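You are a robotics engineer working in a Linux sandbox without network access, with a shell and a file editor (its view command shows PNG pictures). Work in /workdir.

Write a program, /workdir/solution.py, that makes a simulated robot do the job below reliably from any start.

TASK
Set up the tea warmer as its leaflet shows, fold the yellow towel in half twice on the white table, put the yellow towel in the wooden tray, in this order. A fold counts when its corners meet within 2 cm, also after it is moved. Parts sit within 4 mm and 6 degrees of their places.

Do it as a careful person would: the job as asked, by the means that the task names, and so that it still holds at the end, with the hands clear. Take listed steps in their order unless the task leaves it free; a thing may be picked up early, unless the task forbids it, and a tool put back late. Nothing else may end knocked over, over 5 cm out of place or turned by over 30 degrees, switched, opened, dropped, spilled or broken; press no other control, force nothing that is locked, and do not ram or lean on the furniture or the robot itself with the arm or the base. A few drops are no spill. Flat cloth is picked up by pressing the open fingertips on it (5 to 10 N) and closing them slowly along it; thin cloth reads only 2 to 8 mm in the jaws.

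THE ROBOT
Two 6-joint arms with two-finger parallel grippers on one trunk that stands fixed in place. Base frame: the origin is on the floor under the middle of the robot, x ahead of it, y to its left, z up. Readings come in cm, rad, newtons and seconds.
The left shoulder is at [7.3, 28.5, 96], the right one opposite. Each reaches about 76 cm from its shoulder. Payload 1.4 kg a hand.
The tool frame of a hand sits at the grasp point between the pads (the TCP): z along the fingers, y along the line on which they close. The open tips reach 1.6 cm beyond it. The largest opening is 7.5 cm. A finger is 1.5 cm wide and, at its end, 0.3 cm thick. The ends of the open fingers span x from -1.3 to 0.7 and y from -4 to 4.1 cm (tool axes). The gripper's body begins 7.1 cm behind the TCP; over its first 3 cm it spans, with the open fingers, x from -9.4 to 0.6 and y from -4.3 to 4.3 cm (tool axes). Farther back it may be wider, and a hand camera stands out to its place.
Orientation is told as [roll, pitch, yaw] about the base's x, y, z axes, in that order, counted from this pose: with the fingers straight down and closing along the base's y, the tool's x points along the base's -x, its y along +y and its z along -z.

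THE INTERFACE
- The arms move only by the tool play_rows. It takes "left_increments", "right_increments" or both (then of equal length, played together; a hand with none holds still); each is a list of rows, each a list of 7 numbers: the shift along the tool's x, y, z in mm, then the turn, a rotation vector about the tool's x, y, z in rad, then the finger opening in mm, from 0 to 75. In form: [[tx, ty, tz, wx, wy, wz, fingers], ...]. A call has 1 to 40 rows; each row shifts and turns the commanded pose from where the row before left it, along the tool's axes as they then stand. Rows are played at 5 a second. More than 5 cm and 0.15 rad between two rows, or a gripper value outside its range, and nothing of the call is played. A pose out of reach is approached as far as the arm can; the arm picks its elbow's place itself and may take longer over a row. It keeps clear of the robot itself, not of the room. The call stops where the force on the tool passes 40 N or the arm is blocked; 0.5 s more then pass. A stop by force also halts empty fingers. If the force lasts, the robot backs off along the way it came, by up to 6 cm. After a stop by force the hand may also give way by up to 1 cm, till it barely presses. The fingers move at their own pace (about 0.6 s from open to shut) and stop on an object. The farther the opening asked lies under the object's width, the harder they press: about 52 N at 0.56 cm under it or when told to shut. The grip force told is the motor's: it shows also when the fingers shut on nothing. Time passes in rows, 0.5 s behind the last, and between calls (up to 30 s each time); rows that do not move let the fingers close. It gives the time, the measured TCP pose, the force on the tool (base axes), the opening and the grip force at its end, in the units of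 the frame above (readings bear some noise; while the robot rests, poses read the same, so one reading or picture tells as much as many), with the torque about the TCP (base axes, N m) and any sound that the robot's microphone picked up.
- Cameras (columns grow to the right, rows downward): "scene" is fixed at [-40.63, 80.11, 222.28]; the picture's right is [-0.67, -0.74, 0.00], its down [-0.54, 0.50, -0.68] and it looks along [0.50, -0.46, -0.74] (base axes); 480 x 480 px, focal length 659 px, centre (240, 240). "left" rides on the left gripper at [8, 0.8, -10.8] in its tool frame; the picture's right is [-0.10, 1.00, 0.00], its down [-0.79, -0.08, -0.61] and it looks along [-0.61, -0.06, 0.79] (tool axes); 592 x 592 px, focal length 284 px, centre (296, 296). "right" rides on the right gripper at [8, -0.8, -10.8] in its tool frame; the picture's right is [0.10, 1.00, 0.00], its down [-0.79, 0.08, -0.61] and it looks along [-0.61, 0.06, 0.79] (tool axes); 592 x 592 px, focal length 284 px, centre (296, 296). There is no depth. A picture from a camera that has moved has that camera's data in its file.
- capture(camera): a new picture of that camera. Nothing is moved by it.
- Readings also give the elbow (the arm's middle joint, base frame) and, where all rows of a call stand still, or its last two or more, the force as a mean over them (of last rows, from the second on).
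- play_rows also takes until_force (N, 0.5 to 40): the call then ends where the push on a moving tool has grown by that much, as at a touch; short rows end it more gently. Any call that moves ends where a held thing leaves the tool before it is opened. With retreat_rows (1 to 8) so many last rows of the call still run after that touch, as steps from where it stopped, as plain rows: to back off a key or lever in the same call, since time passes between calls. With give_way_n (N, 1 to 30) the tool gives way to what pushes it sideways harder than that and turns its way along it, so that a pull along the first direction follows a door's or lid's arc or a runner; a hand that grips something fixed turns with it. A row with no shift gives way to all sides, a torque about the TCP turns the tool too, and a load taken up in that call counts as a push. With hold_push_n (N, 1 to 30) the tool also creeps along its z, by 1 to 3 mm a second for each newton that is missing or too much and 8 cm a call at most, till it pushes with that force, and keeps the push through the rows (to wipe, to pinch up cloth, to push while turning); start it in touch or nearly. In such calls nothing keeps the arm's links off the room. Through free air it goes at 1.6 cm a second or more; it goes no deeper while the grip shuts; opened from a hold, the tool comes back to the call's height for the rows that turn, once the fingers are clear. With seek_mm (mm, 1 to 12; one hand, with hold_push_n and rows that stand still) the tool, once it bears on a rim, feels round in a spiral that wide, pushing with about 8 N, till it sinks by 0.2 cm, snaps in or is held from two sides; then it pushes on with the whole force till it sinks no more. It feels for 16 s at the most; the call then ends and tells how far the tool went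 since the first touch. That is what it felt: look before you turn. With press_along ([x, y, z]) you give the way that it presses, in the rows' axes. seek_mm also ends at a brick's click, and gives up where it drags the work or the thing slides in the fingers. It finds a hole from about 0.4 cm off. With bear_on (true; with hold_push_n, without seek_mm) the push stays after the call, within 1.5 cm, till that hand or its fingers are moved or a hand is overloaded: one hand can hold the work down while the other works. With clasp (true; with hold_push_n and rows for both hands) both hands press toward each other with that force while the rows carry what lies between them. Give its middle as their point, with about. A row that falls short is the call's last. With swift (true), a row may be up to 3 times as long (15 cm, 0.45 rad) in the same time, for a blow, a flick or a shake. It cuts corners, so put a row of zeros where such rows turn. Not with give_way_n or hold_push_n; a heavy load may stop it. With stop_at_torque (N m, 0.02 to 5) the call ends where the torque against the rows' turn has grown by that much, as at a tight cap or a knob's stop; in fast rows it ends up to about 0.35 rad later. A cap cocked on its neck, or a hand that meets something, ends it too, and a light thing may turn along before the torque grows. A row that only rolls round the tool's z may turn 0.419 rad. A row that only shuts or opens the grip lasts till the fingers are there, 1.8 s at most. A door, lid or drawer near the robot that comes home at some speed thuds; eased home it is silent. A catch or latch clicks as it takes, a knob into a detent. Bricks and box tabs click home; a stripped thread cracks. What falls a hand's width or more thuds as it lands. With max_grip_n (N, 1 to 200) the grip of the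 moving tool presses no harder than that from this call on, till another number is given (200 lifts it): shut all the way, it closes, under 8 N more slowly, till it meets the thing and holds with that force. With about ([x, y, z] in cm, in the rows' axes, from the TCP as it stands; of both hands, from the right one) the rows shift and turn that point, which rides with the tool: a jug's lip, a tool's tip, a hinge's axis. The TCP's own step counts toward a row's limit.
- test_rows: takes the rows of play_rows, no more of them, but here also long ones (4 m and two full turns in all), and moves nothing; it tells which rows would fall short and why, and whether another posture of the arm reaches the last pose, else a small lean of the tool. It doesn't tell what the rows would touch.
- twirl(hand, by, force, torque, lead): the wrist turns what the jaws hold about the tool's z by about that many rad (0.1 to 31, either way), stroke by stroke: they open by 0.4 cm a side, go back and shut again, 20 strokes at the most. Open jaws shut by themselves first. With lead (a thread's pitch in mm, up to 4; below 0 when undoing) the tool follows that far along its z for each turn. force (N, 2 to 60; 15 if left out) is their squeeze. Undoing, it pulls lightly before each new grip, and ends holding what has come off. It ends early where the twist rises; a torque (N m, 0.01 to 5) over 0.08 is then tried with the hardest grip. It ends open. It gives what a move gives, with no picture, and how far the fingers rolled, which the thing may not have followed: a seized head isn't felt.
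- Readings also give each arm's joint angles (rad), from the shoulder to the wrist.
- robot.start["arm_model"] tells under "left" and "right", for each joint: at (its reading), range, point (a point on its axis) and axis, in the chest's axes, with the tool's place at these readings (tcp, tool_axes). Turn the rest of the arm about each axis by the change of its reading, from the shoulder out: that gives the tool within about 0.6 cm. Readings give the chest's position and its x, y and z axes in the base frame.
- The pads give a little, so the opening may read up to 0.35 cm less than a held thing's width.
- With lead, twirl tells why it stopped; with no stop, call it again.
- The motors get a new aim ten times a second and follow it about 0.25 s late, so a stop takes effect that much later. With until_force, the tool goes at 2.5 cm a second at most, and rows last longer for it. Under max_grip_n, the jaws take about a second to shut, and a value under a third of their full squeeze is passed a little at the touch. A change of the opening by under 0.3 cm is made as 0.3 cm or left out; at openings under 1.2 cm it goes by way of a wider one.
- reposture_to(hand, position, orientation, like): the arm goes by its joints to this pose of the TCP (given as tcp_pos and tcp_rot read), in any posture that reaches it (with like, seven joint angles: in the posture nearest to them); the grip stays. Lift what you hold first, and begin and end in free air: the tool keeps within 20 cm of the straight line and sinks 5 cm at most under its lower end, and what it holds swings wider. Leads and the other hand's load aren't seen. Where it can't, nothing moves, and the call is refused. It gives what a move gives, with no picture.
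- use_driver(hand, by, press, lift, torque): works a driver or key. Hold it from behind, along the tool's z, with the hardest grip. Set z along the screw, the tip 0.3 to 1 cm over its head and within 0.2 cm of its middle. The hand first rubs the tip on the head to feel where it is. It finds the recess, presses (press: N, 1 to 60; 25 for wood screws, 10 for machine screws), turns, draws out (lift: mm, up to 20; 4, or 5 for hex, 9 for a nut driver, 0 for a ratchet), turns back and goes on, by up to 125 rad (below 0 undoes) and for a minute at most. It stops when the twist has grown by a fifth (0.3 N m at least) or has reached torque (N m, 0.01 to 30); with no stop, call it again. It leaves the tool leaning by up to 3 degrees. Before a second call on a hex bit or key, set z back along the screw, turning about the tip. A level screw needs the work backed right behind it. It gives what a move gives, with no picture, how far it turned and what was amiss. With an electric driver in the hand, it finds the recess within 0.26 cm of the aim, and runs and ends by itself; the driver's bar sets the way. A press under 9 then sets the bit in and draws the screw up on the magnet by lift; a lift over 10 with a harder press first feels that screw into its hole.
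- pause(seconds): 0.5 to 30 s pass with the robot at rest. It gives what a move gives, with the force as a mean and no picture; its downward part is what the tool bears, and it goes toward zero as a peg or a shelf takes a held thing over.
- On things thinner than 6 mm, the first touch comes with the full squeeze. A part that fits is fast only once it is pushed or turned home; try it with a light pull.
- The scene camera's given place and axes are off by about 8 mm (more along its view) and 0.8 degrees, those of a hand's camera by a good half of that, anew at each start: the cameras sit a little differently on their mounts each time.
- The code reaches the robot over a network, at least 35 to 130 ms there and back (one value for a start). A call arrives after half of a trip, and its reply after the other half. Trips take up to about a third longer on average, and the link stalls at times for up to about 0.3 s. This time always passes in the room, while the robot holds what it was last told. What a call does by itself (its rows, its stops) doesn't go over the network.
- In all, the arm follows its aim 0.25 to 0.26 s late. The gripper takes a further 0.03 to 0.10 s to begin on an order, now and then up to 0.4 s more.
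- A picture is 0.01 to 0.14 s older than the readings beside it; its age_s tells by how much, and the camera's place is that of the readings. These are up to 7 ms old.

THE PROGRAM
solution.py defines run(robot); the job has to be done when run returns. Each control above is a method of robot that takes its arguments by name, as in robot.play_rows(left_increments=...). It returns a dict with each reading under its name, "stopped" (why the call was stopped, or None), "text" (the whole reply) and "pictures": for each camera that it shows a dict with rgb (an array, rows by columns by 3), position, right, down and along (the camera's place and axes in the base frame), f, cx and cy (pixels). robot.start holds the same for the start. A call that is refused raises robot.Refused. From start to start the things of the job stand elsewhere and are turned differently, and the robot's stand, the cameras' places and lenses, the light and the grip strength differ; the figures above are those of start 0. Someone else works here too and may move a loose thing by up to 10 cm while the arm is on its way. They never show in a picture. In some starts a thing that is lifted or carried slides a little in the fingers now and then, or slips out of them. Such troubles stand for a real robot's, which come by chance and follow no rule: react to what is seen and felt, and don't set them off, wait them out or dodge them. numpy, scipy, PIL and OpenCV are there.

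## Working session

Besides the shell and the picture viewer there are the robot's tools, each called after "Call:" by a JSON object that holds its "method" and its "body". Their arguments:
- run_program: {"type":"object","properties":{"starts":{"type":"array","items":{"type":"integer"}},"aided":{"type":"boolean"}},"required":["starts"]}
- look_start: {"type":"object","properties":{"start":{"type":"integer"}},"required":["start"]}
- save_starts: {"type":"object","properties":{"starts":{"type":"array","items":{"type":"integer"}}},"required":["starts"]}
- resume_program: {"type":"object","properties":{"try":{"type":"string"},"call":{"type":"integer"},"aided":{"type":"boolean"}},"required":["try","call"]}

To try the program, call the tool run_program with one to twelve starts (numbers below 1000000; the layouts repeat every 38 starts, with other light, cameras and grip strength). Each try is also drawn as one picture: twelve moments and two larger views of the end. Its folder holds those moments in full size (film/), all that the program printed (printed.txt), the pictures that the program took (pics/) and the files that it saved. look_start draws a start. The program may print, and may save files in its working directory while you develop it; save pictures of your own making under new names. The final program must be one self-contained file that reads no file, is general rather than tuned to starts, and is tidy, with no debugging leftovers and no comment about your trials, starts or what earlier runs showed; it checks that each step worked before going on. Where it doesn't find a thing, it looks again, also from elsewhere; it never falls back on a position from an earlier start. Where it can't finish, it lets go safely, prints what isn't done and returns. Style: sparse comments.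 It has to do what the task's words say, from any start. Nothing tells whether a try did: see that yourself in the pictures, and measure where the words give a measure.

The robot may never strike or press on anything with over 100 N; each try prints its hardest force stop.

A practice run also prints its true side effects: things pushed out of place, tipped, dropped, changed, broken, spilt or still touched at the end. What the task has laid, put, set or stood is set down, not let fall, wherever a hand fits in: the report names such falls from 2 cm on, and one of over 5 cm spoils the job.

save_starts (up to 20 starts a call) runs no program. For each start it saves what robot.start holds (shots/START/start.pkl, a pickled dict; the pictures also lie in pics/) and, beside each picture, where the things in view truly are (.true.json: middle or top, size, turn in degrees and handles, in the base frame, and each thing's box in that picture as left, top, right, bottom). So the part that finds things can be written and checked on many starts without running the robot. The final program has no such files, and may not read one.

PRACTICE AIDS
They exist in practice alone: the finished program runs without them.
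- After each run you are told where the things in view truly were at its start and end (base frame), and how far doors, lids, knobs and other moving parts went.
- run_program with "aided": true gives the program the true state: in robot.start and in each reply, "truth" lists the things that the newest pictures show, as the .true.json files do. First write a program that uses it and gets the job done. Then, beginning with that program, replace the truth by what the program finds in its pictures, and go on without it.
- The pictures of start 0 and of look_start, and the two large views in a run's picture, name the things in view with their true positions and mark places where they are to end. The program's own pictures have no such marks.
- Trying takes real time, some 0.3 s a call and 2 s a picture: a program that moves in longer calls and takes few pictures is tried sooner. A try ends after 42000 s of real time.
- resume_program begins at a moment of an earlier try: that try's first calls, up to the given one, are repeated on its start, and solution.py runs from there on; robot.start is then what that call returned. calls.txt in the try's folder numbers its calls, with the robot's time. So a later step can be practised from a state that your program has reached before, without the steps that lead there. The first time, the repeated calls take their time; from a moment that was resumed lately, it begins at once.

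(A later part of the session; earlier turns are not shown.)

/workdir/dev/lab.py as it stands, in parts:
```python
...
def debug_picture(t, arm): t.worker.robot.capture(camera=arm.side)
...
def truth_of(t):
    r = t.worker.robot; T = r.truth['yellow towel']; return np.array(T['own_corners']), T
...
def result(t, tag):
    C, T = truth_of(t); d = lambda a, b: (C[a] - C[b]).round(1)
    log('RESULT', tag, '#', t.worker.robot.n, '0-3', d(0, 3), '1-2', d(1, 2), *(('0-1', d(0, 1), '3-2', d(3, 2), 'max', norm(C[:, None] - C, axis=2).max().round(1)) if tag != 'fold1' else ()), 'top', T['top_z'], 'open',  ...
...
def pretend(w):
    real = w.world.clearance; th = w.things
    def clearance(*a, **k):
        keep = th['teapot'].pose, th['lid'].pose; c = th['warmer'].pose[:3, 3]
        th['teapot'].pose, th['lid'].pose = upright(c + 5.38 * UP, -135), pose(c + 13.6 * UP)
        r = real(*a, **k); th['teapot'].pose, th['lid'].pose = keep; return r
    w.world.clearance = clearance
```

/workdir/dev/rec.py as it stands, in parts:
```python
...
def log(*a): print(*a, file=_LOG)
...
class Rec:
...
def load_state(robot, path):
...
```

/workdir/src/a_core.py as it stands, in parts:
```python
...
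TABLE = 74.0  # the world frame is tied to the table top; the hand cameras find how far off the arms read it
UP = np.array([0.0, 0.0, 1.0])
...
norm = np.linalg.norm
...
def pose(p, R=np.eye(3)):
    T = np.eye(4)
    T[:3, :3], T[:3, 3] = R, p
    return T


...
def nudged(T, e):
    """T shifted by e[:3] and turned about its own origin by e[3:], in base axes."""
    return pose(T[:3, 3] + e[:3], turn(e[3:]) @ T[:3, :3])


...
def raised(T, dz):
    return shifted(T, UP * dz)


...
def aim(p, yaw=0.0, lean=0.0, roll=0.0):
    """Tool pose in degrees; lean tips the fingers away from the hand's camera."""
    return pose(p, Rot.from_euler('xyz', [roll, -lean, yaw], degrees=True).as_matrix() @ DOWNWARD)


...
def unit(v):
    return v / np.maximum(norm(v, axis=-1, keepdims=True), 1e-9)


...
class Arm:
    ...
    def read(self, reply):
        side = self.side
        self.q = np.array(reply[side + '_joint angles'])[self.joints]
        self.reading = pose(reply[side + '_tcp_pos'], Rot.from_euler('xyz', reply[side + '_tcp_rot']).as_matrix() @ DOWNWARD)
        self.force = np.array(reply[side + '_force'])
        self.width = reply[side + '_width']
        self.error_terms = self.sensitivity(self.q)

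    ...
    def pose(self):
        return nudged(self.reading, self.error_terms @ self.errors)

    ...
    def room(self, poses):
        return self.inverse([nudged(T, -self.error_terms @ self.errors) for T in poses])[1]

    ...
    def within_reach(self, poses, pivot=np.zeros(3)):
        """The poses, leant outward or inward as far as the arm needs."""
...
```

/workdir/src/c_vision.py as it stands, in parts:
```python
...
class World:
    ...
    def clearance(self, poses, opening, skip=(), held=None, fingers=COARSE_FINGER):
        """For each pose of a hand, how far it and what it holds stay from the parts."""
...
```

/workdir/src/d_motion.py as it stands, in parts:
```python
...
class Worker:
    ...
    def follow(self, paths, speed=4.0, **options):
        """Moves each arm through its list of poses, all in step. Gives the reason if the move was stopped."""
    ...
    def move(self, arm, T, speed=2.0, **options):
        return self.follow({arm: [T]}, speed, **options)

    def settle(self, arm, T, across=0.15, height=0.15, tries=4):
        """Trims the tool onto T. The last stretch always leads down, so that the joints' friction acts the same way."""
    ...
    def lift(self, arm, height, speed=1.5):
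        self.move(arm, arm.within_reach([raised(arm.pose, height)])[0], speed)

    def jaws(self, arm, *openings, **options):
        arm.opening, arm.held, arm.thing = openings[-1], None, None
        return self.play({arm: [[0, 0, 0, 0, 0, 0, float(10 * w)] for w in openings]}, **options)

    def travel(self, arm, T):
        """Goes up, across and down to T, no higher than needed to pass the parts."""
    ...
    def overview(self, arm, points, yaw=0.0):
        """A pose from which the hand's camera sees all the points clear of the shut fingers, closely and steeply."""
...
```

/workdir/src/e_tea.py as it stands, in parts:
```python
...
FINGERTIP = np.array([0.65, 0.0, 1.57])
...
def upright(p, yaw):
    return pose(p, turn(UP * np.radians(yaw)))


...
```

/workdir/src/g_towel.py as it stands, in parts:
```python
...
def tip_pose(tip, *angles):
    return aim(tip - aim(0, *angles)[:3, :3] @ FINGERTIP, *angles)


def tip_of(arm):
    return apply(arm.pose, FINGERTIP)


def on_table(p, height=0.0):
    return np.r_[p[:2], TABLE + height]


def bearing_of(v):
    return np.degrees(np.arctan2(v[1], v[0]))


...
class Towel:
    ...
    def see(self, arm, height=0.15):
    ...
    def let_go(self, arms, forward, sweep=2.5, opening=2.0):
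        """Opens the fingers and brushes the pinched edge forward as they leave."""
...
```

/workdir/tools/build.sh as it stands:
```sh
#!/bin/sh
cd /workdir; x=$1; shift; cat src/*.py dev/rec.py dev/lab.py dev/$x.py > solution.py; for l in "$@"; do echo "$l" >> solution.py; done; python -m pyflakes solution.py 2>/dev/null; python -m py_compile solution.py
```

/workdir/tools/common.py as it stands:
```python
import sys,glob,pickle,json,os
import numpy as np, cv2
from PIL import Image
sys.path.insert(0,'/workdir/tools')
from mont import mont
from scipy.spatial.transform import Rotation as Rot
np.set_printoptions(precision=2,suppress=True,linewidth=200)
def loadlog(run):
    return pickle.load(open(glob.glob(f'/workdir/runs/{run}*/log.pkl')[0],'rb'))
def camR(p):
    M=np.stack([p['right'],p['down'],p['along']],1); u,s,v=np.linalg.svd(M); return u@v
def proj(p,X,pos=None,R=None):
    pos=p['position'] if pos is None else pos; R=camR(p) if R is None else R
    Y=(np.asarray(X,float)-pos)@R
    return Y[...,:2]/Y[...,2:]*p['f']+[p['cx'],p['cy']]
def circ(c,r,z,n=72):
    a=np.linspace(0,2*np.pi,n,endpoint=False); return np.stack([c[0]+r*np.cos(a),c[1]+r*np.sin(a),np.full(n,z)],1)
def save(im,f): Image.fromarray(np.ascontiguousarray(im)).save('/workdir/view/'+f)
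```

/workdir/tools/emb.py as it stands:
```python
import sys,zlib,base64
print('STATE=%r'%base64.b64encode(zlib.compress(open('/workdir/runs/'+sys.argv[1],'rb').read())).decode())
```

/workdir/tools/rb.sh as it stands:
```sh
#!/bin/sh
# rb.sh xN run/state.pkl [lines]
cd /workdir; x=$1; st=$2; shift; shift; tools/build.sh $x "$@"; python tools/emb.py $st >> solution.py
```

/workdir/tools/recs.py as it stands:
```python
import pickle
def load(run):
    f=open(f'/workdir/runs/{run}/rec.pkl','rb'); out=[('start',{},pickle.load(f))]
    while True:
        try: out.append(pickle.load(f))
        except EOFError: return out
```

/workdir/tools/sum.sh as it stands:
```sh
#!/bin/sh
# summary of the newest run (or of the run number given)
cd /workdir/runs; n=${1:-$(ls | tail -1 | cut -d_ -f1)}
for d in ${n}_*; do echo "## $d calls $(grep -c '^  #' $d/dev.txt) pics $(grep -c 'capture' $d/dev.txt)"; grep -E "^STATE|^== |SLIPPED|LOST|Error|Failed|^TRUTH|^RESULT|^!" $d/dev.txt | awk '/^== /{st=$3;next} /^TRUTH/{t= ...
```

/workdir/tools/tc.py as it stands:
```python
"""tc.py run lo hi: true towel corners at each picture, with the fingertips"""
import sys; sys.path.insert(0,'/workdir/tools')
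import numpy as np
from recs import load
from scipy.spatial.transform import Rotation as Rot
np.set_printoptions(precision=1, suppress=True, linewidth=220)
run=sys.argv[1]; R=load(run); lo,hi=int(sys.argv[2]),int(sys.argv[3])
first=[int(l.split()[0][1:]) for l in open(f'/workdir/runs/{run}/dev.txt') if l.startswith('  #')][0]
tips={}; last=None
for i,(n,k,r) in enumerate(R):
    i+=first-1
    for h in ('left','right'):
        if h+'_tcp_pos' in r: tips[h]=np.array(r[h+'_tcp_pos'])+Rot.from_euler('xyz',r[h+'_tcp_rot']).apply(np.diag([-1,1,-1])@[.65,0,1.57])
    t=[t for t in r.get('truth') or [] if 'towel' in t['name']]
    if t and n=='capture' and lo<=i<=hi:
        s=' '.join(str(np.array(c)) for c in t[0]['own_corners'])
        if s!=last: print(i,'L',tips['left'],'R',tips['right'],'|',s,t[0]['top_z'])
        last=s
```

```bash
cd /workdir && cat > dev/x12.py <<'E'
def corners_now(t, arm):
    debug_picture(t, arm); return truth_of(t)[0]
def top_pinch(t, arm, p, opening, force, hold=True, yaw=0, lean=0, roll=0, rate=3, up=6):
    w = t.worker; arm.opening = opening
    at = tip_pose(on_table(p, .3), yaw, lean, roll)
    w.travel(arm, raised(at, 5)); t.see(arm); C0 = truth_of(t)[0]
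    w.move(arm, raised(at, 2.2), 2.5); w.settle(arm, raised(at, 1.0), 0.15, 0.4, 3)
    down = lambda: dict(hold_push_n=force, press_along=(-arm.pose[2, :3]).tolist())
    w.jaws(arm, *[opening] * 7, **down()); z = tip_of(arm)[2]; r = np.degrees(arm.pose[2, 1])
    ws = [*np.linspace(opening, 0, int(rate * opening))[1:], 0, 0, 0]
    for _ in range(3):
        if not w.jaws(arm, *ws, max_grip_n=200, **(down() if hold else {})): break
        ws = [*np.linspace(arm.width, 0, int(3 * arm.width) + 2)[1:], 0, 0, 0]
    w1 = arm.width; C1 = corners_now(t, arm); here = arm.pose
    w.move(arm, raised(here, up), 1.5); C2 = corners_now(t, arm)
    span = lambda C: (round(norm((C[0] - C[1])[:2]), 1), round(norm((C[3] - C[2])[:2]), 1))
    log('RESULT', w.robot.n, (opening, force, hold, lean), 'z', round(z - 74, 1), 'roll', round(r, 1), 'w', w1, arm.width, 'top/bottom span', *[v for C in (C0, C1, C2) for v in (*span(C), '|')])
    w.move(arm, raised(here, .8), 1.5); w.jaws(arm, *np.linspace(1, 7.5, 8)); w.lift(arm, 5); corners_now(t, arm)
def run(robot):
    robot = Rec(robot)
    try:
        w = load_state(robot, STATE); pretend(w); t = Towel(w); C = t.corners = w.corners
        exec(V)
    except Exception:
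        log(traceback.format_exc()); print(traceback.format_exc()[-100:])
E
tools/rb.sh x12 028_start3/state1.pkl "V='''
m = C.mean(0)
top_pinch(t, t.left, m, 7.5, 10)
top_pinch(t, t.left, m + [0, 8], 7.5, 25)
top_pinch(t, t.left, m + [0, -6], 7.5, 4)
'''"
```

```text
(no output)
```

Call:
{"method": "resume_program", "body": {"try": "028_start3", "call": 61, "aided": true}}

```text
start 3: the program ran to its end; ended at 174 s after 41 calls; force stops 0; side effects: none; picture: runs/031_start3/film.png
truly, at the start (base frame, cm): green tea warmer middle [54.0, -14.5, 76.5], turned -45.0 degrees; tealight middle [42.5, -18.0, 74.8], turned -90.0 degrees; cross grate middle [37.4, -28.3, 74.6], turned -44.0 degrees; green teapot middle [51.9, -40.8, 78.4], turned -180.0 degrees; ginger piece middle [34.5, -17.2, 74.8], turned -96.0 degrees; steel infuser middle [58.7, -29.3, 77.0], turned -81.0 degrees; blooming tea ball middle [37.7, -10.7, 76.0], turned -82.0 degrees; green teapot lid middle [36.0, -44.1, 75.9], turned -56.0 degrees; yellow towel middle [51.5, 12.9, 74.1], its own corners [[35.4, 31.2, 74.2], [36.6, -5.0, 74.3], [66.7, -4.9, 74.1], [65.5, 31.4, 74.1]], 100% lying open; white table top [56.5, 2.0, 74.0], turned -90.0 degrees; towel tray top [53.4, 43.7, 74.5], turned -1.0 degrees; little dish middle [37.7, -10.7, 74.6], turned -82.0 degrees
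truly, at the end (base frame, cm): green tea warmer middle [54.0, -14.5, 76.5], turned -45.0 degrees; tealight middle [42.5, -18.0, 74.8], turned -90.0 degrees; cross grate middle [37.4, -28.3, 74.6], turned -44.0 degrees; green teapot middle [51.9, -40.8, 78.4], turned -180.0 degrees; ginger piece middle [34.5, -17.2, 74.8], turned -96.0 degrees; steel infuser middle [58.7, -29.3, 77.0], turned -81.0 degrees; blooming tea ball middle [37.7, -10.7, 76.0], turned -82.0 degrees; green teapot lid middle [36.0, -44.1, 75.9], turned -56.0 degrees; yellow towel middle [44.7, 13.3, 74.8], its own corners [[52.0, 27.5, 74.3], [51.7, 3.5, 74.5], [52.6, 0.5, 74.1], [52.5, 27.4, 74.1]], 41% lying open; white table top [56.5, 2.0, 74.0], turned -90.0 degrees; little dish middle [37.7, -10.7, 74.6], turned -82.0 degrees; lower tree half middle [45.5, -66.1, 78.7], turned -90.0 degrees; wooden tray middle [53.4, 43.7, 75.2], turned -1.0 degrees; gingerbread roof middle [31.5, -70.5, 75.2], turned 0.0 degrees; gingerbread fence middle [40.5, -70.5, 76.9], turned -90.0 degrees; gingerbread wall middle [50.5, -70.5, 78.4], turned -90.0 degrees
```

```bash
cd /workdir && tools/sum.sh; grep -c . runs/031_start3/dev.txt; python tools/pm.py 4 400 full 031_start3:60-110
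```

```text
## 031_start3 calls 41 pics 12
: RESULT 71 (7.5, 10, True, 0) z 0.3 roll -0.2 w 0.27 0.27 top/bottom span 35.0 35.7 | 28.5 31.6 | 27.1 30.4 |
: RESULT 84 (7.5, 25, True, 0) z 0.1 roll 0.0 w 0.53 0.42 top/bottom span 27.5 30.8 | 26.5 29.3 | 26.2 28.9 |
: RESULT 98 (7.5, 4, True, 0) z 0.2 roll 0.1 w 0.27 0.27 top/bottom span 27.5 30.4 | 25.3 28.7 | 23.7 26.0 |

50
```

View /workdir/view/m.png

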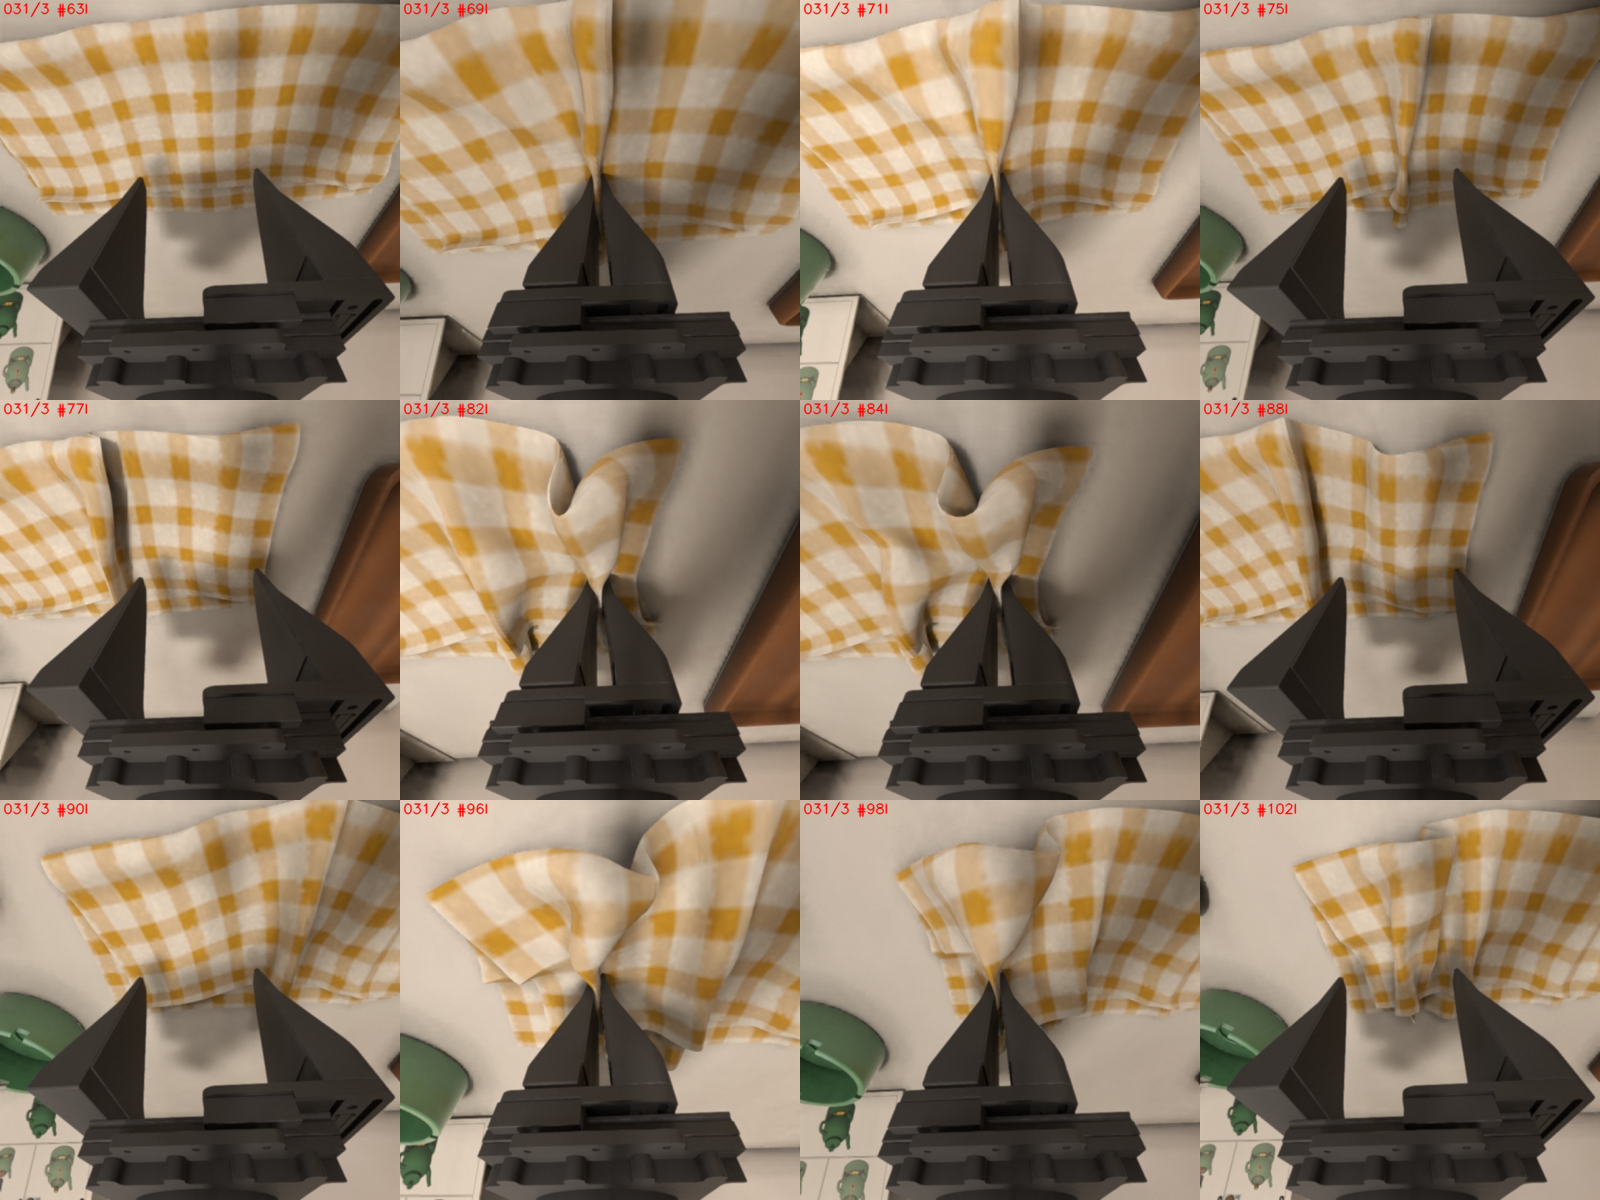

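```bash
cd /workdir && cut -c1-210 runs/031_start3/dev.txt | sed -n 1,34p; python tools/tc.py 031_start3 60 110
```

```text
  #62 t104 l n8 [44.9  12.47 81.11] [ 1. -2.  1.] F [0.4, 0.4, 1.8] w 7.5 0.0    1.4s
   travel left [44.75 13.66 80.87] 0 height 92.5 miss [-0.12  0.19 -0.31]
  #63 capture {'camera': 'left'} 0.4s
     met warme:1.00/29 tray:1.00/34  
  #64 t105 l n2 [44.67 12.63 77.93] [ 1. -1.  0.] F [2.3, -0.4, 0.4] w 7.5 0.0    0.7s
  #65 t106 l n3 [44.77 12.72 76.68] [ 1. -1.  0.] F [0.2, -0.1, 0.0] w 7.5 0.1    0.6s
  #66 t108 l n7 [44.86 12.7  75.67] [ 0. -1.  0.] F [-0.2, 0.2, 6.5] w 7.5 0.0 {'hold_push_n': 10}   5.6s
  #67 t114 l n24 [44.85 12.95 76.  ] [ 1. -1.  0.] F [1.1, -0.7, -0.3] w 2.31 0.1 {'max_grip_n': 200, 'hold_push_n': 10} stopped in row 14 (left hand): the held thing left the tool; the commanded   25.4s
  #68 t117 l n10 [45.19 12.89 75.64] [ 1. -1.  0.] F [-0.1, 1.0, 9.5] w 0.27 57.3 {'max_grip_n': 200, 'hold_push_n': 10}   12.8s
  #69 capture {'camera': 'left'} 0.8s
  #70 t119 l n4 [45.12 12.98 79.08] [ 1. -1.  0.] F [1.0, -0.1, -0.9] w 0.27 57.0    5.1s
  #71 capture {'camera': 'left'} 0.6s
RESULT 71 (7.5, 10, True, 0) z 0.3 roll -0.2 w 0.27 0.27 top/bottom span 35.0 35.7 | 28.5 31.6 | 27.1 30.4 |
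  #72 t120 l n2 [45.38 12.81 76.92] [ 0. -2.  0.] F [1.3, -0.7, 1.8] w 0.27 56.8    2.8s
  #73 t124 l n8 [45.33 12.84 76.88] [ 1. -2.  0.] F [-0.3, 0.0, 0.1] w 7.5 0.1    5.1s
  #74 t125 l n4 [45.17 12.83 81.31] [ 1. -1.  0.] F [0.4, 1.4, -0.6] w 7.5 0.0    0.7s
  #75 capture {'camera': 'left'} 0.4s
  #76 t127 l n6 [45.07 20.56 81.06] [ 1. -1.  1.] F [-0.2, -1.1, -0.3] w 7.5 0.1    0.8s
   travel left [44.75 21.66 80.87] 0 height 81.5 miss [-0.15  0.14 -0.41]
  #77 capture {'camera': 'left'} 0.4s
     met tray:0.98/56  
  #78 t128 l n2 [45.   20.65 77.92] [ 1. -1.  0.] F [-2.3, 0.4, 0.2] w 7.5 0.1    0.6s
  #79 t130 l n3 [44.86 20.72 76.87] [ 1. -1.  0.] F [-1.5, 0.5, 0.3] w 7.5 0.0    0.6s
  #80 t132 l n7 [44.91 20.89 75.53] [ 1. -1.  0.] F [-2.0, -1.1, 14.7] w 7.5 0.1 {'hold_push_n': 25}   6.1s
  #81 t142 l n24 [45.35 21.27 75.36] [ 2. -1. -0.] F [-2.3, 0.8, 26.2] w 0.53 13.3 {'max_grip_n': 200, 'hold_push_n': 25}   48.8s
  #82 capture {'camera': 'left'} 0.8s
  #83 t144 l n4 [44.87 21.35 75.77] [ 1. -1. -0.] F [1.7, 0.4, 1.7] w 0.42 7.3    6.2s
  #84 capture {'camera': 'left'} 0.7s
RESULT 84 (7.5, 25, True, 0) z 0.1 roll 0.0 w 0.53 0.42 top/bottom span 27.5 30.8 | 26.5 29.3 | 26.2 28.9 |
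  #85 t144 l n1 [45.21 21.2  75.88] [ 2. -1. -0.] F [-0.9, 1.2, 0.4] w 0.42 7.9    3.5s
  #86 t147 l n8 [45.36 20.98 75.84] [ 1. -1.  0.] F [1.0, -0.6, 0.3] w 7.5 0.0    7.0s
  #87 t148 l n4 [45.15 21.01 80.3 ] [ 1. -0.  0.] F [0.6, -0.7, -0.8] w 7.5 0.1    2.1s
  #88 capture {'camera': 'left'} 0.5s
  #89 t150 l n7 [44.94  6.61 81.01] [ 0. -2.  0.] F [0.8, -0.7, -0.2] w 7.5 0.0    0.9s
63 L [44.3 12.5 79.5] R [ 26.3 -40.5  97. ] | [50.5 30.8 74.2] [48.6 -4.1 75.6] [51.5 -4.9 74.1] [51.5 30.8 74.1] 75.7
69 L [44.6 12.9 74.1] R [ 26.4 -40.5  97. ] | [51.2 28.1 74.3] [50.3 -0.4 75.7] [52.  -3.2 74.1] [52.  28.4 74.1] 77.1
71 L [44.5 13.  77.5] R [ 26.4 -40.5  97. ] | [51.3 27.2 74.3] [50.5  0.1 75.7] [52.  -2.9 74.1] [52.1 27.5 74.1] 80.3
75 L [44.6 12.8 79.7] R [ 26.4 -40.5  97. ] | [51.3 27.3 74.3] [50.5 -0.2 75.6] [51.9 -3.2 74.1] [52.1 27.6 74.1] 78.4
82 L [44.7 21.3 73.8] R [ 26.4 -40.5  97. ] | [49.7 26.4 74.3] [50.5 -0.1 75.7] [51.9 -3.2 74.1] [51.3 26.1 74.1] 78.9
84 L [44.2 21.4 74.2] R [ 26.4 -40.5  97. ] | [49.7 26.2 74.4] [50.5  0.  75.7] [52.  -3.  74.1] [51.3 25.9 74.1] 78.9
88 L [44.5 21.  78.7] R [ 26.4 -40.5  97. ] | [52.  27.5 74.3] [50.5  0.  75.7] [52.  -3.  74.1] [52.5 27.4 74.1] 78.4
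96 L [44.2  6.4 74.2] R [ 26.4 -40.5  97. ] | [52.  27.5 74.3] [50.6  2.2 75.1] [51.4 -1.3 74.1] [52.5 27.4 74.1] 77.5
98 L [44.   6.4 78.3] R [ 26.4 -40.5  97. ] | [52.  27.5 74.3] [50.6  3.8 74.8] [51.7  1.4 74.1] [52.5 27.4 74.1] 81.2
102 L [44.3  6.4 79.9] R [ 26.4 -40.5  97. ] | [52.  27.5 74.3] [51.7  3.5 74.5] [52.6  0.5 74.1] [52.5 27.4 74.1] 77.9
```

```bash
cd /workdir && python - <<'E'
import sys; sys.path.insert(0,'tools')
from recs import load
R=load('031_start3')
for i in (5,6,7,9):
    n,k,r=R[i]; print(i,n,{a:b for a,b in k.items() if 'incre' not in a}); print(r['text'][:900].split('left_joint')[0]); print('--')
print(R[5][2].keys())
E
```

```text
5 play_rows {'hold_push_n': 10, 'press_along': [0.001820232470353587, 0.0011831058958057287, 0.99999764350432]}
clock: 108.3
left_tcp_pos: [44.86, 12.7, 75.67]
left_tcp_rot: [0.007, -0.024, 0.005]
left_force: [-0.2, 0.2, 6.5]
left_mean force: [-1.1, -0.2, 4.08]
left_wrist_torque: [0.17, 0.02, 0.05]
left_width: 7.5
left_finger_force: 0.0

--
6 play_rows {'max_grip_n': 200, 'hold_push_n': 10, 'press_along': [0.0026027178690017335, 0.0032542205835073626, 0.9999913179163544]}
clock: 114.5
left_tcp_pos: [44.85, 12.95, 76.0]
left_tcp_rot: [0.014, -0.011, 0.007]
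left_force: [1.1, -0.7, -0.3]
left_mean force: [-1.83, 0.97, 10.11]
left_wrist_torque: [0.04, 0.0, 0.01]
left_width: 2.31
left_finger_force: 0.1

--
7 play_rows {'max_grip_n': 200, 'hold_push_n': 10, 'press_along': [-0.010575873353425521, -0.003107180666883396, 0.9999392463200533]}
clock: 117.3
left_tcp_pos: [45.19, 12.89, 75.64]
left_tcp_rot: [0.01, -0.026, 0.005]
left_force: [-0.1, 1.0, 9.5]
left_mean force: [-1.12, 1.12, 7.01]
left_wrist_torque: [-0.01, 0.0, 0.01]
left_width: 0.27
left_finger_force: 57.3

--
9 play_rows {}
clock: 118.7
left_tcp_pos: [45.12, 12.98, 79.08]
left_tcp_rot: [0.012, -0.019, 0.005]
left_force: [1.0, -0.1, -0.9]
left_wrist_torque: [-0.03, -0.04, -0.02]
left_width: 0.27
left_finger_force: 57.0

--
dict_keys(['stopped', 'text', 'clock', 'left_tcp_pos', 'left_tcp_rot', 'left_force', 'left_mean force', 'left_wrist_torque', 'left_width', 'left_finger_force', 'left_joint angles', 'left_elbow', 'right_tcp_pos', 'right_tcp_rot', 'right_force', 'right_mean force', 'right_wrist_torque', 'right_width', 'right_finger_force', 'right_joint angles', 'right_elbow', "left joints allow a turn about the tool's z of", 'chest position', 'chest axes', 'truth', 'pictures'])
```

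```bash
cd /workdir && cat > dev/x12.py <<'E'
def corners_now(t, arm):
    debug_picture(t, arm); return truth_of(t)[0]
def gather(t, arm, p, opening, force, yaw=0, lean=0, roll=0, rate=3, to=0.0, z=.3):
    w = t.worker; arm.opening = opening
    at = tip_pose(on_table(p, z), yaw, lean, roll)
    w.travel(arm, raised(at, 5)); t.see(arm); C0 = truth_of(t)[0]
    w.move(arm, raised(at, 2.2), 2.5); w.settle(arm, raised(at, 1.0), 0.15, 0.4, 3)
    w.jaws(arm, *[opening] * 7, hold_push_n=force, press_along=(-arm.pose[2, :3]).tolist()); z = tip_of(arm)[2]; r = np.degrees(arm.pose[2, 1]); F = arm.force[2]
    ws = [*np.linspace(opening, to, int(rate * (opening - to)))[1:], to, to, to]
    for _ in range(3):
        s = w.jaws(arm, *ws, max_grip_n=200)
        if not s: break
        log('RESULT stop', s[:60], arm.width); ws = [*np.linspace(arm.width, to, int(3 * arm.width) + 2)[1:], to, to, to]
    C1 = corners_now(t, arm)
    log('RESULT gather', w.robot.n, (opening, force, lean), 'z', round(z - 74, 1), 'roll', round(r, 1), 'F', F, arm.force[2], 'w', arm.width, 'moved', (C1 - C0)[:, :2].ravel().round(1))
    w.move(arm, raised(arm.pose, force / 4.5), 1.0)
def release(t, arm, opening):
    w = t.worker; w.move(arm, raised(arm.pose, .5), 1.0); w.jaws(arm, *np.linspace(1, opening, 5)); w.lift(arm, 5)
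def hang(t, arm, way, yaw, h=21, tilt=35, reach=18):
    w = t.worker; start = tip_of(arm)[:2]; axis = np.cross(UP, np.r_[way, 0])
    def hand(d, z, tilt=0):
        return nudged(tip_pose(on_table(start + way * d, z), yaw, 0) @ pose(FINGERTIP), np.r_[0, 0, 0, axis * np.radians(tilt)]) @ pose(-FINGERTIP)
    def go(*path, speed=1.5):
        s = w.follow({arm: arm.within_reach([hand(*p) for p in path], FINGERTIP)}, speed); debug_picture(t, arm); debug_picture(t, w.right)
        log('RESULT at', (tip_of(arm) - on_table(start)).round(1), arm.width, s or '', (truth_of(t)[0] - on_table(start)).ravel().round(1))
    go((0, 8)); go((0, h))
    go((-2, 16), (1, 13), (6, 10, tilt / 2), speed=1.0); go((12, 5, tilt), (reach - 2, 1.5, tilt), speed=1.0)
    t.let_go([arm], way, 2.5, 3)
    w.travel(arm, w.overview(arm, np.insert(t.corners, 2, TABLE, axis=1))); debug_picture(t, arm); result(t, 'fold2')
def watch(t):
    w = t.worker; m = t.corners.mean(0); w.right.opening = 0.0
    w.travel(w.right, aim((m[0] - 2, m[1] - 27, 101), 70, 45))
def run(robot):
    robot = Rec(robot)
    try:
        w = load_state(robot, STATE); pretend(w); t = Towel(w); C = t.corners = w.corners; L = w.left
        m = C.mean(0); fw = unit(C[2] + C[3] - C[0] - C[1]); left = fw[::-1] * [-1, 1]; yaw = bearing_of(fw); half = (C[2] - m) @ fw
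        exec(V)
    except Exception:
        log(traceback.format_exc()); print(traceback.format_exc()[-100:])
E
tools/rb.sh x12 028_start3/state1.pkl "V='''
watch(t)
gather(t, L, m - fw * (half - 2.5), 7.5, 8, yaw, to=1.5); release(t, L, 4)
gather(t, L, m, 4.5, 8, yaw); hang(t, L, left, yaw)
'''"
```

```text
(no output)
```

Call:
{"method": "resume_program", "body": {"try": "028_start3", "call": 61, "aided": true}}

```text
start 3: the program ran to its end; ended at 159 s after 38 calls; force stops 0; side effects: none; picture: runs/032_start3/film.png
truly, at the start (base frame, cm): green tea warmer middle [54.0, -14.5, 76.5], turned -45.0 degrees; tealight middle [42.5, -18.0, 74.8], turned -90.0 degrees; cross grate middle [37.4, -28.3, 74.6], turned -44.0 degrees; green teapot middle [51.9, -40.8, 78.4], turned -180.0 degrees; ginger piece middle [34.5, -17.2, 74.8], turned -96.0 degrees; steel infuser middle [58.7, -29.3, 77.0], turned -81.0 degrees; blooming tea ball middle [37.7, -10.7, 76.0], turned -82.0 degrees; green teapot lid middle [36.0, -44.1, 75.9], turned -56.0 degrees; yellow towel middle [51.5, 12.9, 74.1], its own corners [[35.4, 31.2, 74.2], [36.6, -5.0, 74.3], [66.7, -4.9, 74.1], [65.5, 31.4, 74.1]], 100% lying open; white table top [56.5, 2.0, 74.0], turned -90.0 degrees; towel tray top [53.4, 43.7, 74.5], turned -1.0 degrees; little dish middle [37.7, -10.7, 74.6], turned -82.0 degrees
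truly, at the end (base frame, cm): green tea warmer middle [54.0, -14.5, 76.5], turned -45.0 degrees; tealight middle [42.5, -18.0, 74.8], turned -90.0 degrees; cross grate middle [37.4, -28.3, 74.6], turned -44.0 degrees; green teapot middle [51.9, -40.8, 78.4], turned -180.0 degrees; ginger piece middle [34.5, -17.2, 74.8], turned -96.0 degrees; steel infuser middle [58.7, -29.3, 77.0], turned -81.0 degrees; blooming tea ball middle [37.7, -10.7, 76.0], turned -82.0 degrees; green teapot lid middle [36.0, -44.1, 75.9], turned -56.0 degrees; yellow towel middle [45.4, 23.1, 74.7], its own corners [[52.7, 16.5, 74.1], [51.4, 16.3, 75.9], [54.7, 14.8, 74.1], [53.3, 14.9, 74.1]], 29% lying open; white table top [56.5, 2.0, 74.0], turned -90.0 degrees; towel tray top [53.4, 43.7, 74.5], turned -1.0 degrees; little dish middle [37.7, -10.7, 74.6], turned -82.0 degrees; wooden tray middle [53.4, 43.7, 75.2], turned -1.0 degrees; teapot leaflet middle [73.9, -28.0, 85.4], turned -90.0 degrees
```

```bash
cd /workdir; tools/sum.sh;  python tools/pm.py 5 360 full 032_start3:60-130
```

```text
## 032_start3 calls 38 pics 14
: RESULT gather 69 (7.5, 8, 0) z 0.3 roll -0.1 F 5.1 6.1 w 1.34 moved [-1.9 -1.  -1.4  2.3 -1.6  0.9 -1.8 -0.7]
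: RESULT stop stopped in row 10 (left hand): the held thing left the tool; 0.73
: RESULT gather 81 (4.5, 8, 0) z 0.3 roll -0.2 F 5.1 2.0 w 0.32 moved [ 1.4 -1.6  3.6  3.3  3.4  2.9  1.3 -1.6]
: RESULT at [-0. -0.  8.] 0.32  [  6.5  10.7   0.3   7.9  -8.7   1.4  10.1 -10.8   0.1   7.6  11.    0.1]
: RESULT at [-0.   0.  21.3] 0.32  [ 8.2  2.3  7.5  6.2 -2.8  8.9 10.2 -3.1  7.6  9.7 -0.5  7.5]
: RESULT at [-0.1  6.   9.8] 0.32  [ 7.5 -0.8  0.1  6.  -3.6  0.7  9.9 -2.3  0.1  8.4 -2.3  0.1]
: RESULT at [ 0.4 15.9  1.9] 0.32  [ 8.4  2.6  0.1  7.1  2.4  1.9 10.5  0.9  0.1  9.1  1.   0.1]
: RESULT fold2 # 99 0-3 [-0.6  1.6  0. ] 1-2 [-3.3  1.5  1.8] 0-1 [ 1.3  0.2 -1.8] 3-2 [-1.4  0.1  0. ] max 4.0 top 77.3 open 0.29
```

View /workdir/view/m.png

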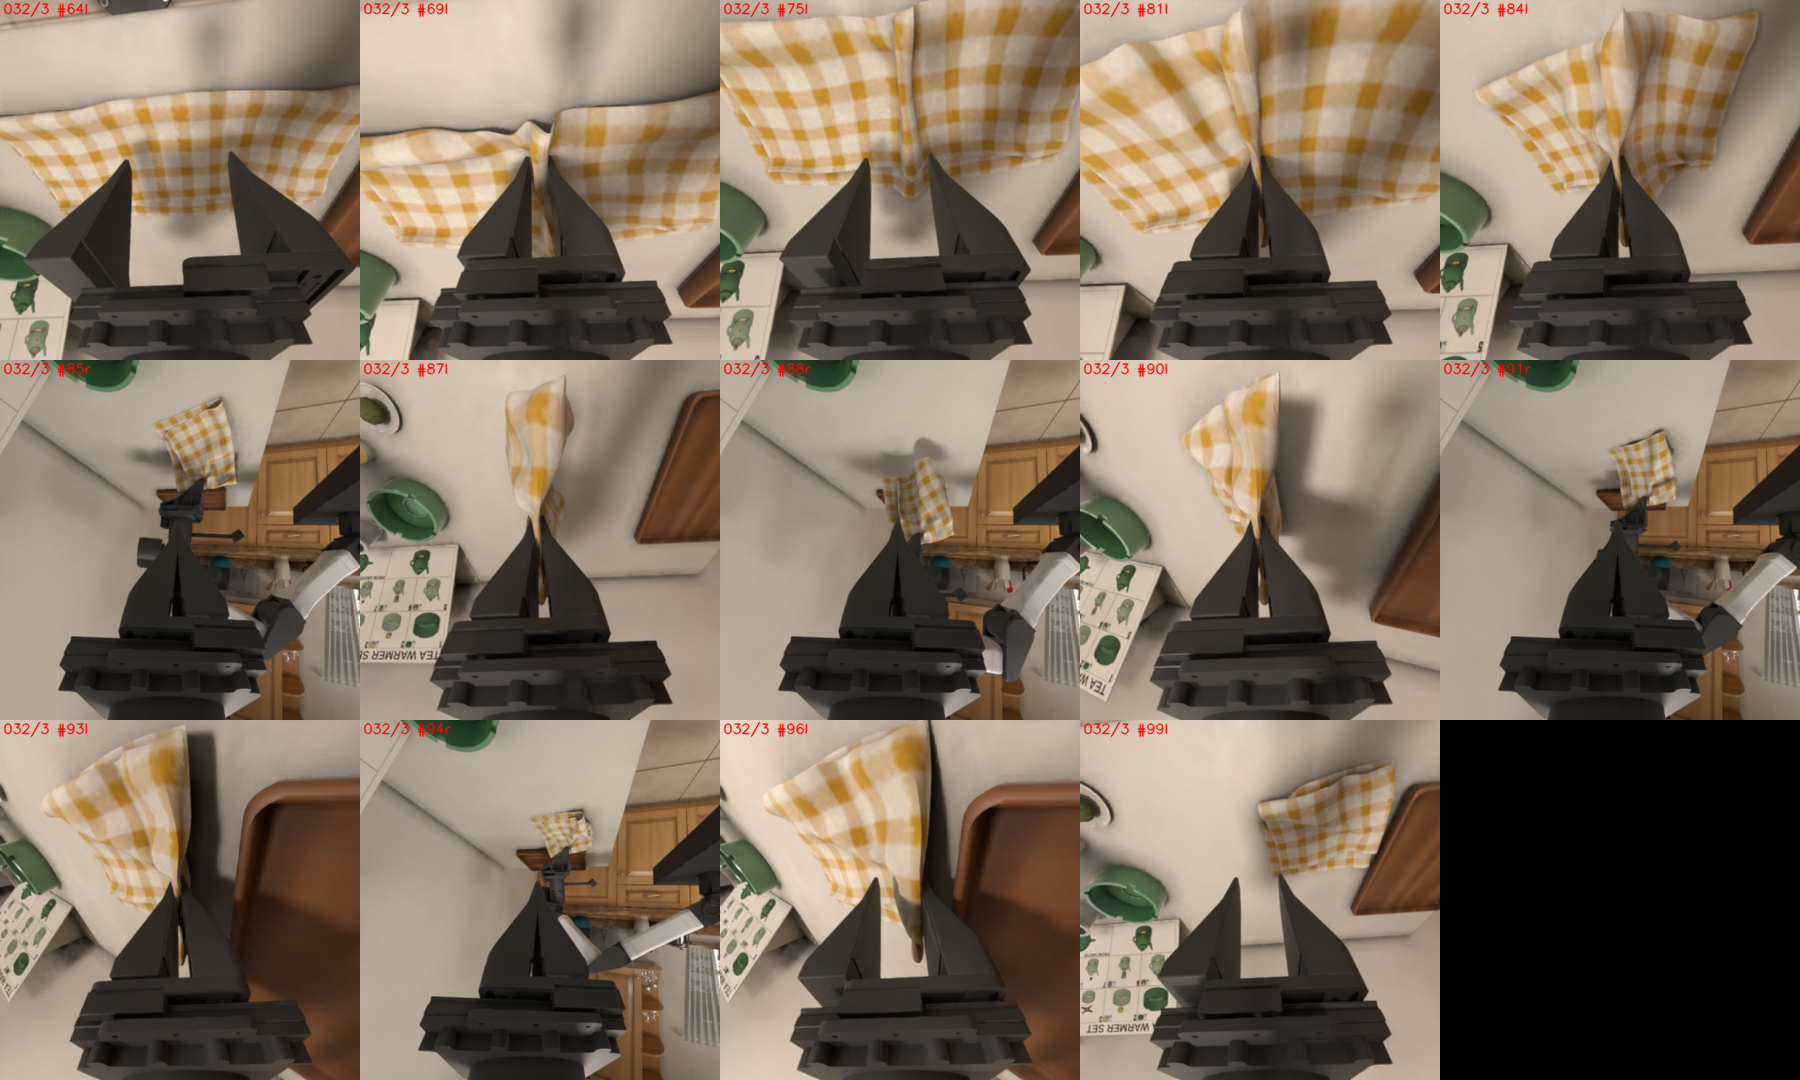

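```bash
cd /workdir && cat tools/dv.py dev/g3.py | head -50; grep -n "def clearance" -A32 src/c_vision.py; grep -n "^HAND\|^FINGER" -A3 src/*.py | cut -c1-200
```

```text
import sys,os; sys.path.insert(0,'/workdir/tools')
from common import *
import time
def log(*a): print(*a)
for _f in sorted(glob.glob('/workdir/src/*.py')): exec(compile(open(_f).read(),_f,'exec'))
NAMES={'green tea warmer':'warmer','tealight':'tealight','cross grate':'grate','green teapot':'teapot','ginger piece':'ginger','steel infuser':'infuser','blooming tea ball':'ball','green teapot lid':'lid','little dish':'dish'}
def true_poses(truth):
    out={}
    for t in truth:
        if t['name'] in NAMES:
            n=NAMES[t['name']]; T=pose([*t['centre'][:2],74.42 if n=='ball' else 74.],turn(UP*np.radians(t['yaw'])))
            if n=='teapot': T=T@pose([-.18,0,0])
            out[n]=T
    return out
def shot_truth(s):
    out={}
    for f in glob.glob(f'/workdir/shots/{s}/pics/*.true.json'):
        for t in json.load(open(f))['things']: out[t['name']]=t
    return list(out.values())
def overlay(view,edges=None,s=1,rows=400):
    im=cv2.resize(view.rgb[:rows],None,fx=s,fy=s,interpolation=cv2.INTER_CUBIC)
    for th,E in (edges or view.edges).items():
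        T=th.place; u,n,a=image_normals(view,apply(T,E[:,:3]),E[:,3:6]@T[:3,:3].T)
        e,b=edge_offsets(view.image,u,n,E[:,6:],np.full(len(E),3.)); ok=(b>.04)&(abs(e)<.6+1.5*np.hypot(.35,.025*norm(a,axis=1)))
        for q,k in zip(u,ok): cv2.circle(im,(int(q[0]*s),int(q[1]*s)),1,(0,0,255) if k else (255,0,0),-1)
    return im
exec(open('/workdir/tools/dv.py').read())
import pickle
class R: pass
r=R(); r.start=pickle.load(open('/workdir/shots/2/start.pkl','rb'))
w=Worker(r); th=w.things
c=np.array([54,-24.5,74.]); th['warmer'].pose=pose(c)
for py in (-135,45):
  th['teapot'].pose, th['lid'].pose = upright(c + 5.38 * UP, py), pose(c + 13.6 * UP)
  for far in (51.5,50):
    for brush in (0.5,-1):
      out=[]
      for tilt in (0,10,20,30):
        for inset in np.arange(2,12,.5):
            end=np.array([far,-15-.8+inset])
            path=[tip_pose(on_table(end+[d,0],h),90,0,-tilt) for d,h in ((-8,5),(-3,1),(brush,1),(brush,6))]
            if w.world.clearance(path,2.0).min()>1.0: break
        out.append(float(inset))
      print(py,far,brush,out, path[0][:3,2].round(2))
180:    def clearance(self, poses, opening, skip=(), held=None, fingers=COARSE_FINGER):
181-        """For each pose of a hand, how far it and what it holds stay from the parts."""
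182-        clouds = [both_fingers(fingers, opening), HAND_BODY] + ([apply(held.pose, held.tree.data[::5])] if held else [])
183-        slack = np.concatenate([np.full(len(cloud), s) for cloud, s in zip(clouds, (0.1, 0.6, 0.2))])
184-        T = np.array(poses)
185-        X = np.vstack(clouds) @ T[:, :3, :3].transpose(0, 2, 1) + T[:, None, :3, 3]
186-        room = np.where(slack > 0.5, X[..., 2] - TABLE - 1, 3.0)
187-        for thing in self.known():
188-            if thing.holder is None and thing not in skip:
189-                Y = apply(inv(thing.pose), X)
190-                near = (Y[..., 2] < thing.height + 3) & (norm(Y[..., :2], axis=2) < thing.radius + 3)
191-                distance = thing.tree.query(Y[near], distance_upper_bound=3.6)[0]
192-                room[near] = np.minimum(room[near], distance - np.broadcast_to(slack, near.shape)[near])
193-        return room.min(1)
194-
195-    def snapshot(self):
196-        return self.cov.copy(), [arm.errors.copy() for arm in self.arms], [thing.pose for thing in self.things.values()]
197-
198-    def restore(self, snapshot):
199-        self.cov = snapshot[0].copy()
200-        for arm, errors in zip(self.arms, snapshot[1]):
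201-            arm.errors = errors.copy()
202-        for thing, T in zip(self.things.values(), snapshot[2]):
203-            thing.pose = T
204-
205-    def correct(self, x):
206-        for arm in self.arms:
207-            arm.errors = arm.errors + x[self.slots[arm]]
208-        for thing in self.known():
209-            thing.pose = nudged(thing.pose, x[self.slots[thing]])
210-
211-    def rendering(self, view, arm, things):
212-        view.pose = arm.pose @ arm.mount
src/b_shapes.py:155:FINGER_OUTLINE = np.array([[0.74, 2.38, -5.2], [0.69, 0.76, -1.2], [0.68, 0.28, 1.55], [0.59, 0.01, 1.52],
src/b_shapes.py-156-                           [-0.7, -0.02, 1.26], [-4.86, 0.22, -3.5]])
src/b_shapes.py-157-
src/b_shapes.py-158-
--
src/b_shapes.py:175:FINGER, COARSE_FINGER = finger_cloud(0.15), finger_cloud(0.5)
src/b_shapes.py:176:HAND_BODY = np.vstack([block((-9.4, -4.6, -10.5), (0.6, 4.6, -7.1), 1.2), block((0.6, -2.6, -14.5), (10.6, 2.6, -9.0), 1.2)])
src/b_shapes.py-177-
src/b_shapes.py-178-
src/b_shapes.py-179-def both_fingers(finger, opening):
--
src/c_vision.py:5:HAND = 15  # label of the fingers in a rendering; parts are numbered from 1
src/c_vision.py-6-CLEAR_ROWS = 385  # below this row a hand camera sees its own gripper
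src/c_vision.py-7-
src/c_vision.py-8-
--
src/e_tea.py:21:FINGERTIP = np.array([0.65, 0.0, 1.57])
src/e_tea.py-22-FREE_YAWS = np.arange(-90.0, 91, 10)
src/e_tea.py-23-QUARTERS = np.array([-90.0, 0, 90])
src/e_tea.py-24-
```

```bash
cd /workdir && cat > dev/g4.py <<'E'
exec(open('/workdir/tools/dv.py').read())
import pickle
class R: pass
r=R(); r.start=pickle.load(open('/workdir/shots/2/start.pkl','rb'))
w=Worker(r); th=w.things
for tx,ty in [(41.5,-7.1),(41.5,7.9),(46.5,-7.1),(46.5,7.9),(51.5,-7.1),(51.5,2.9),(51.5,12.9),(56.5,-7.1),(56.5,-2.1),(56.5,12.9)]:
    c=np.array([tx+2.5,ty-27.4,74.]); th['warmer'].pose=pose(c)
    th['teapot'].pose, th['lid'].pose = upright(c + 5.38 * UP, -135), pose(c + 13.6 * UP)
    out=[]
    for arm,inset in ((w.left,4),(w.left,6),(w.right,5),(w.right,7)):
        s=''
        for lean in (0,10,20,30):
            for pull in range(0,15):
                p=np.array([tx-pull,ty+arm.sign*(18.1-inset)])
                P=[tip_pose(on_table(p,h),-90*arm.sign,lean) for h in (0,4)]
                if arm.room(P).min()>.05 and w.world.clearance(P,6).min()>1.2: break
            s+=f'{pull:3d}'
        out.append(f'{arm.side[0]}{inset}:{s}')
    print(tx,ty,'  '.join(out))
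E
python dev/g4.py
```

```text
41.5 -7.1 l4:  0  0  0  0  l6:  0  0  0  0  r5:  7  8  8  9  r7:  4  7  8  8
41.5 7.9 l4:  0  0  0  0  l6:  0  0  0  0  r5:  7  8  8  9  r7:  4  7  8  8
46.5 -7.1 l4:  0  0  0  0  l6:  0  0  0  0  r5:  7  8  8  9  r7:  4  7  8  8
46.5 7.9 l4:  0  0  0  0  l6:  0  0  0  0  r5:  7  8  8  9  r7:  4  7  8  8
51.5 -7.1 l4:  1  0  0  0  l6:  2  0  0  0  r5:  7  8  8  9  r7:  4  7  8  8
51.5 2.9 l4:  0  0  0  0  l6:  0  0  0  0  r5:  7  8  8  9  r7:  4  7  8  8
51.5 12.9 l4:  0  0  0  0  l6:  0  0  0  0  r5:  7  8  8  9  r7:  8  7  8  8
56.5 -7.1 l4:  6  4  1  0  l6:  7  5  2  0  r5:  7  8  8  9  r7:  4  7  8  8
56.5 -2.1 l4:  3  1  0  0  l6:  4  2  0  0  r5:  7  8  8  9  r7:  4  7  8  8
56.5 12.9 l4:  0  0  0  0  l6:  0  0  0  0  r5: 11  8  8  9  r7: 13  9  8  8
```

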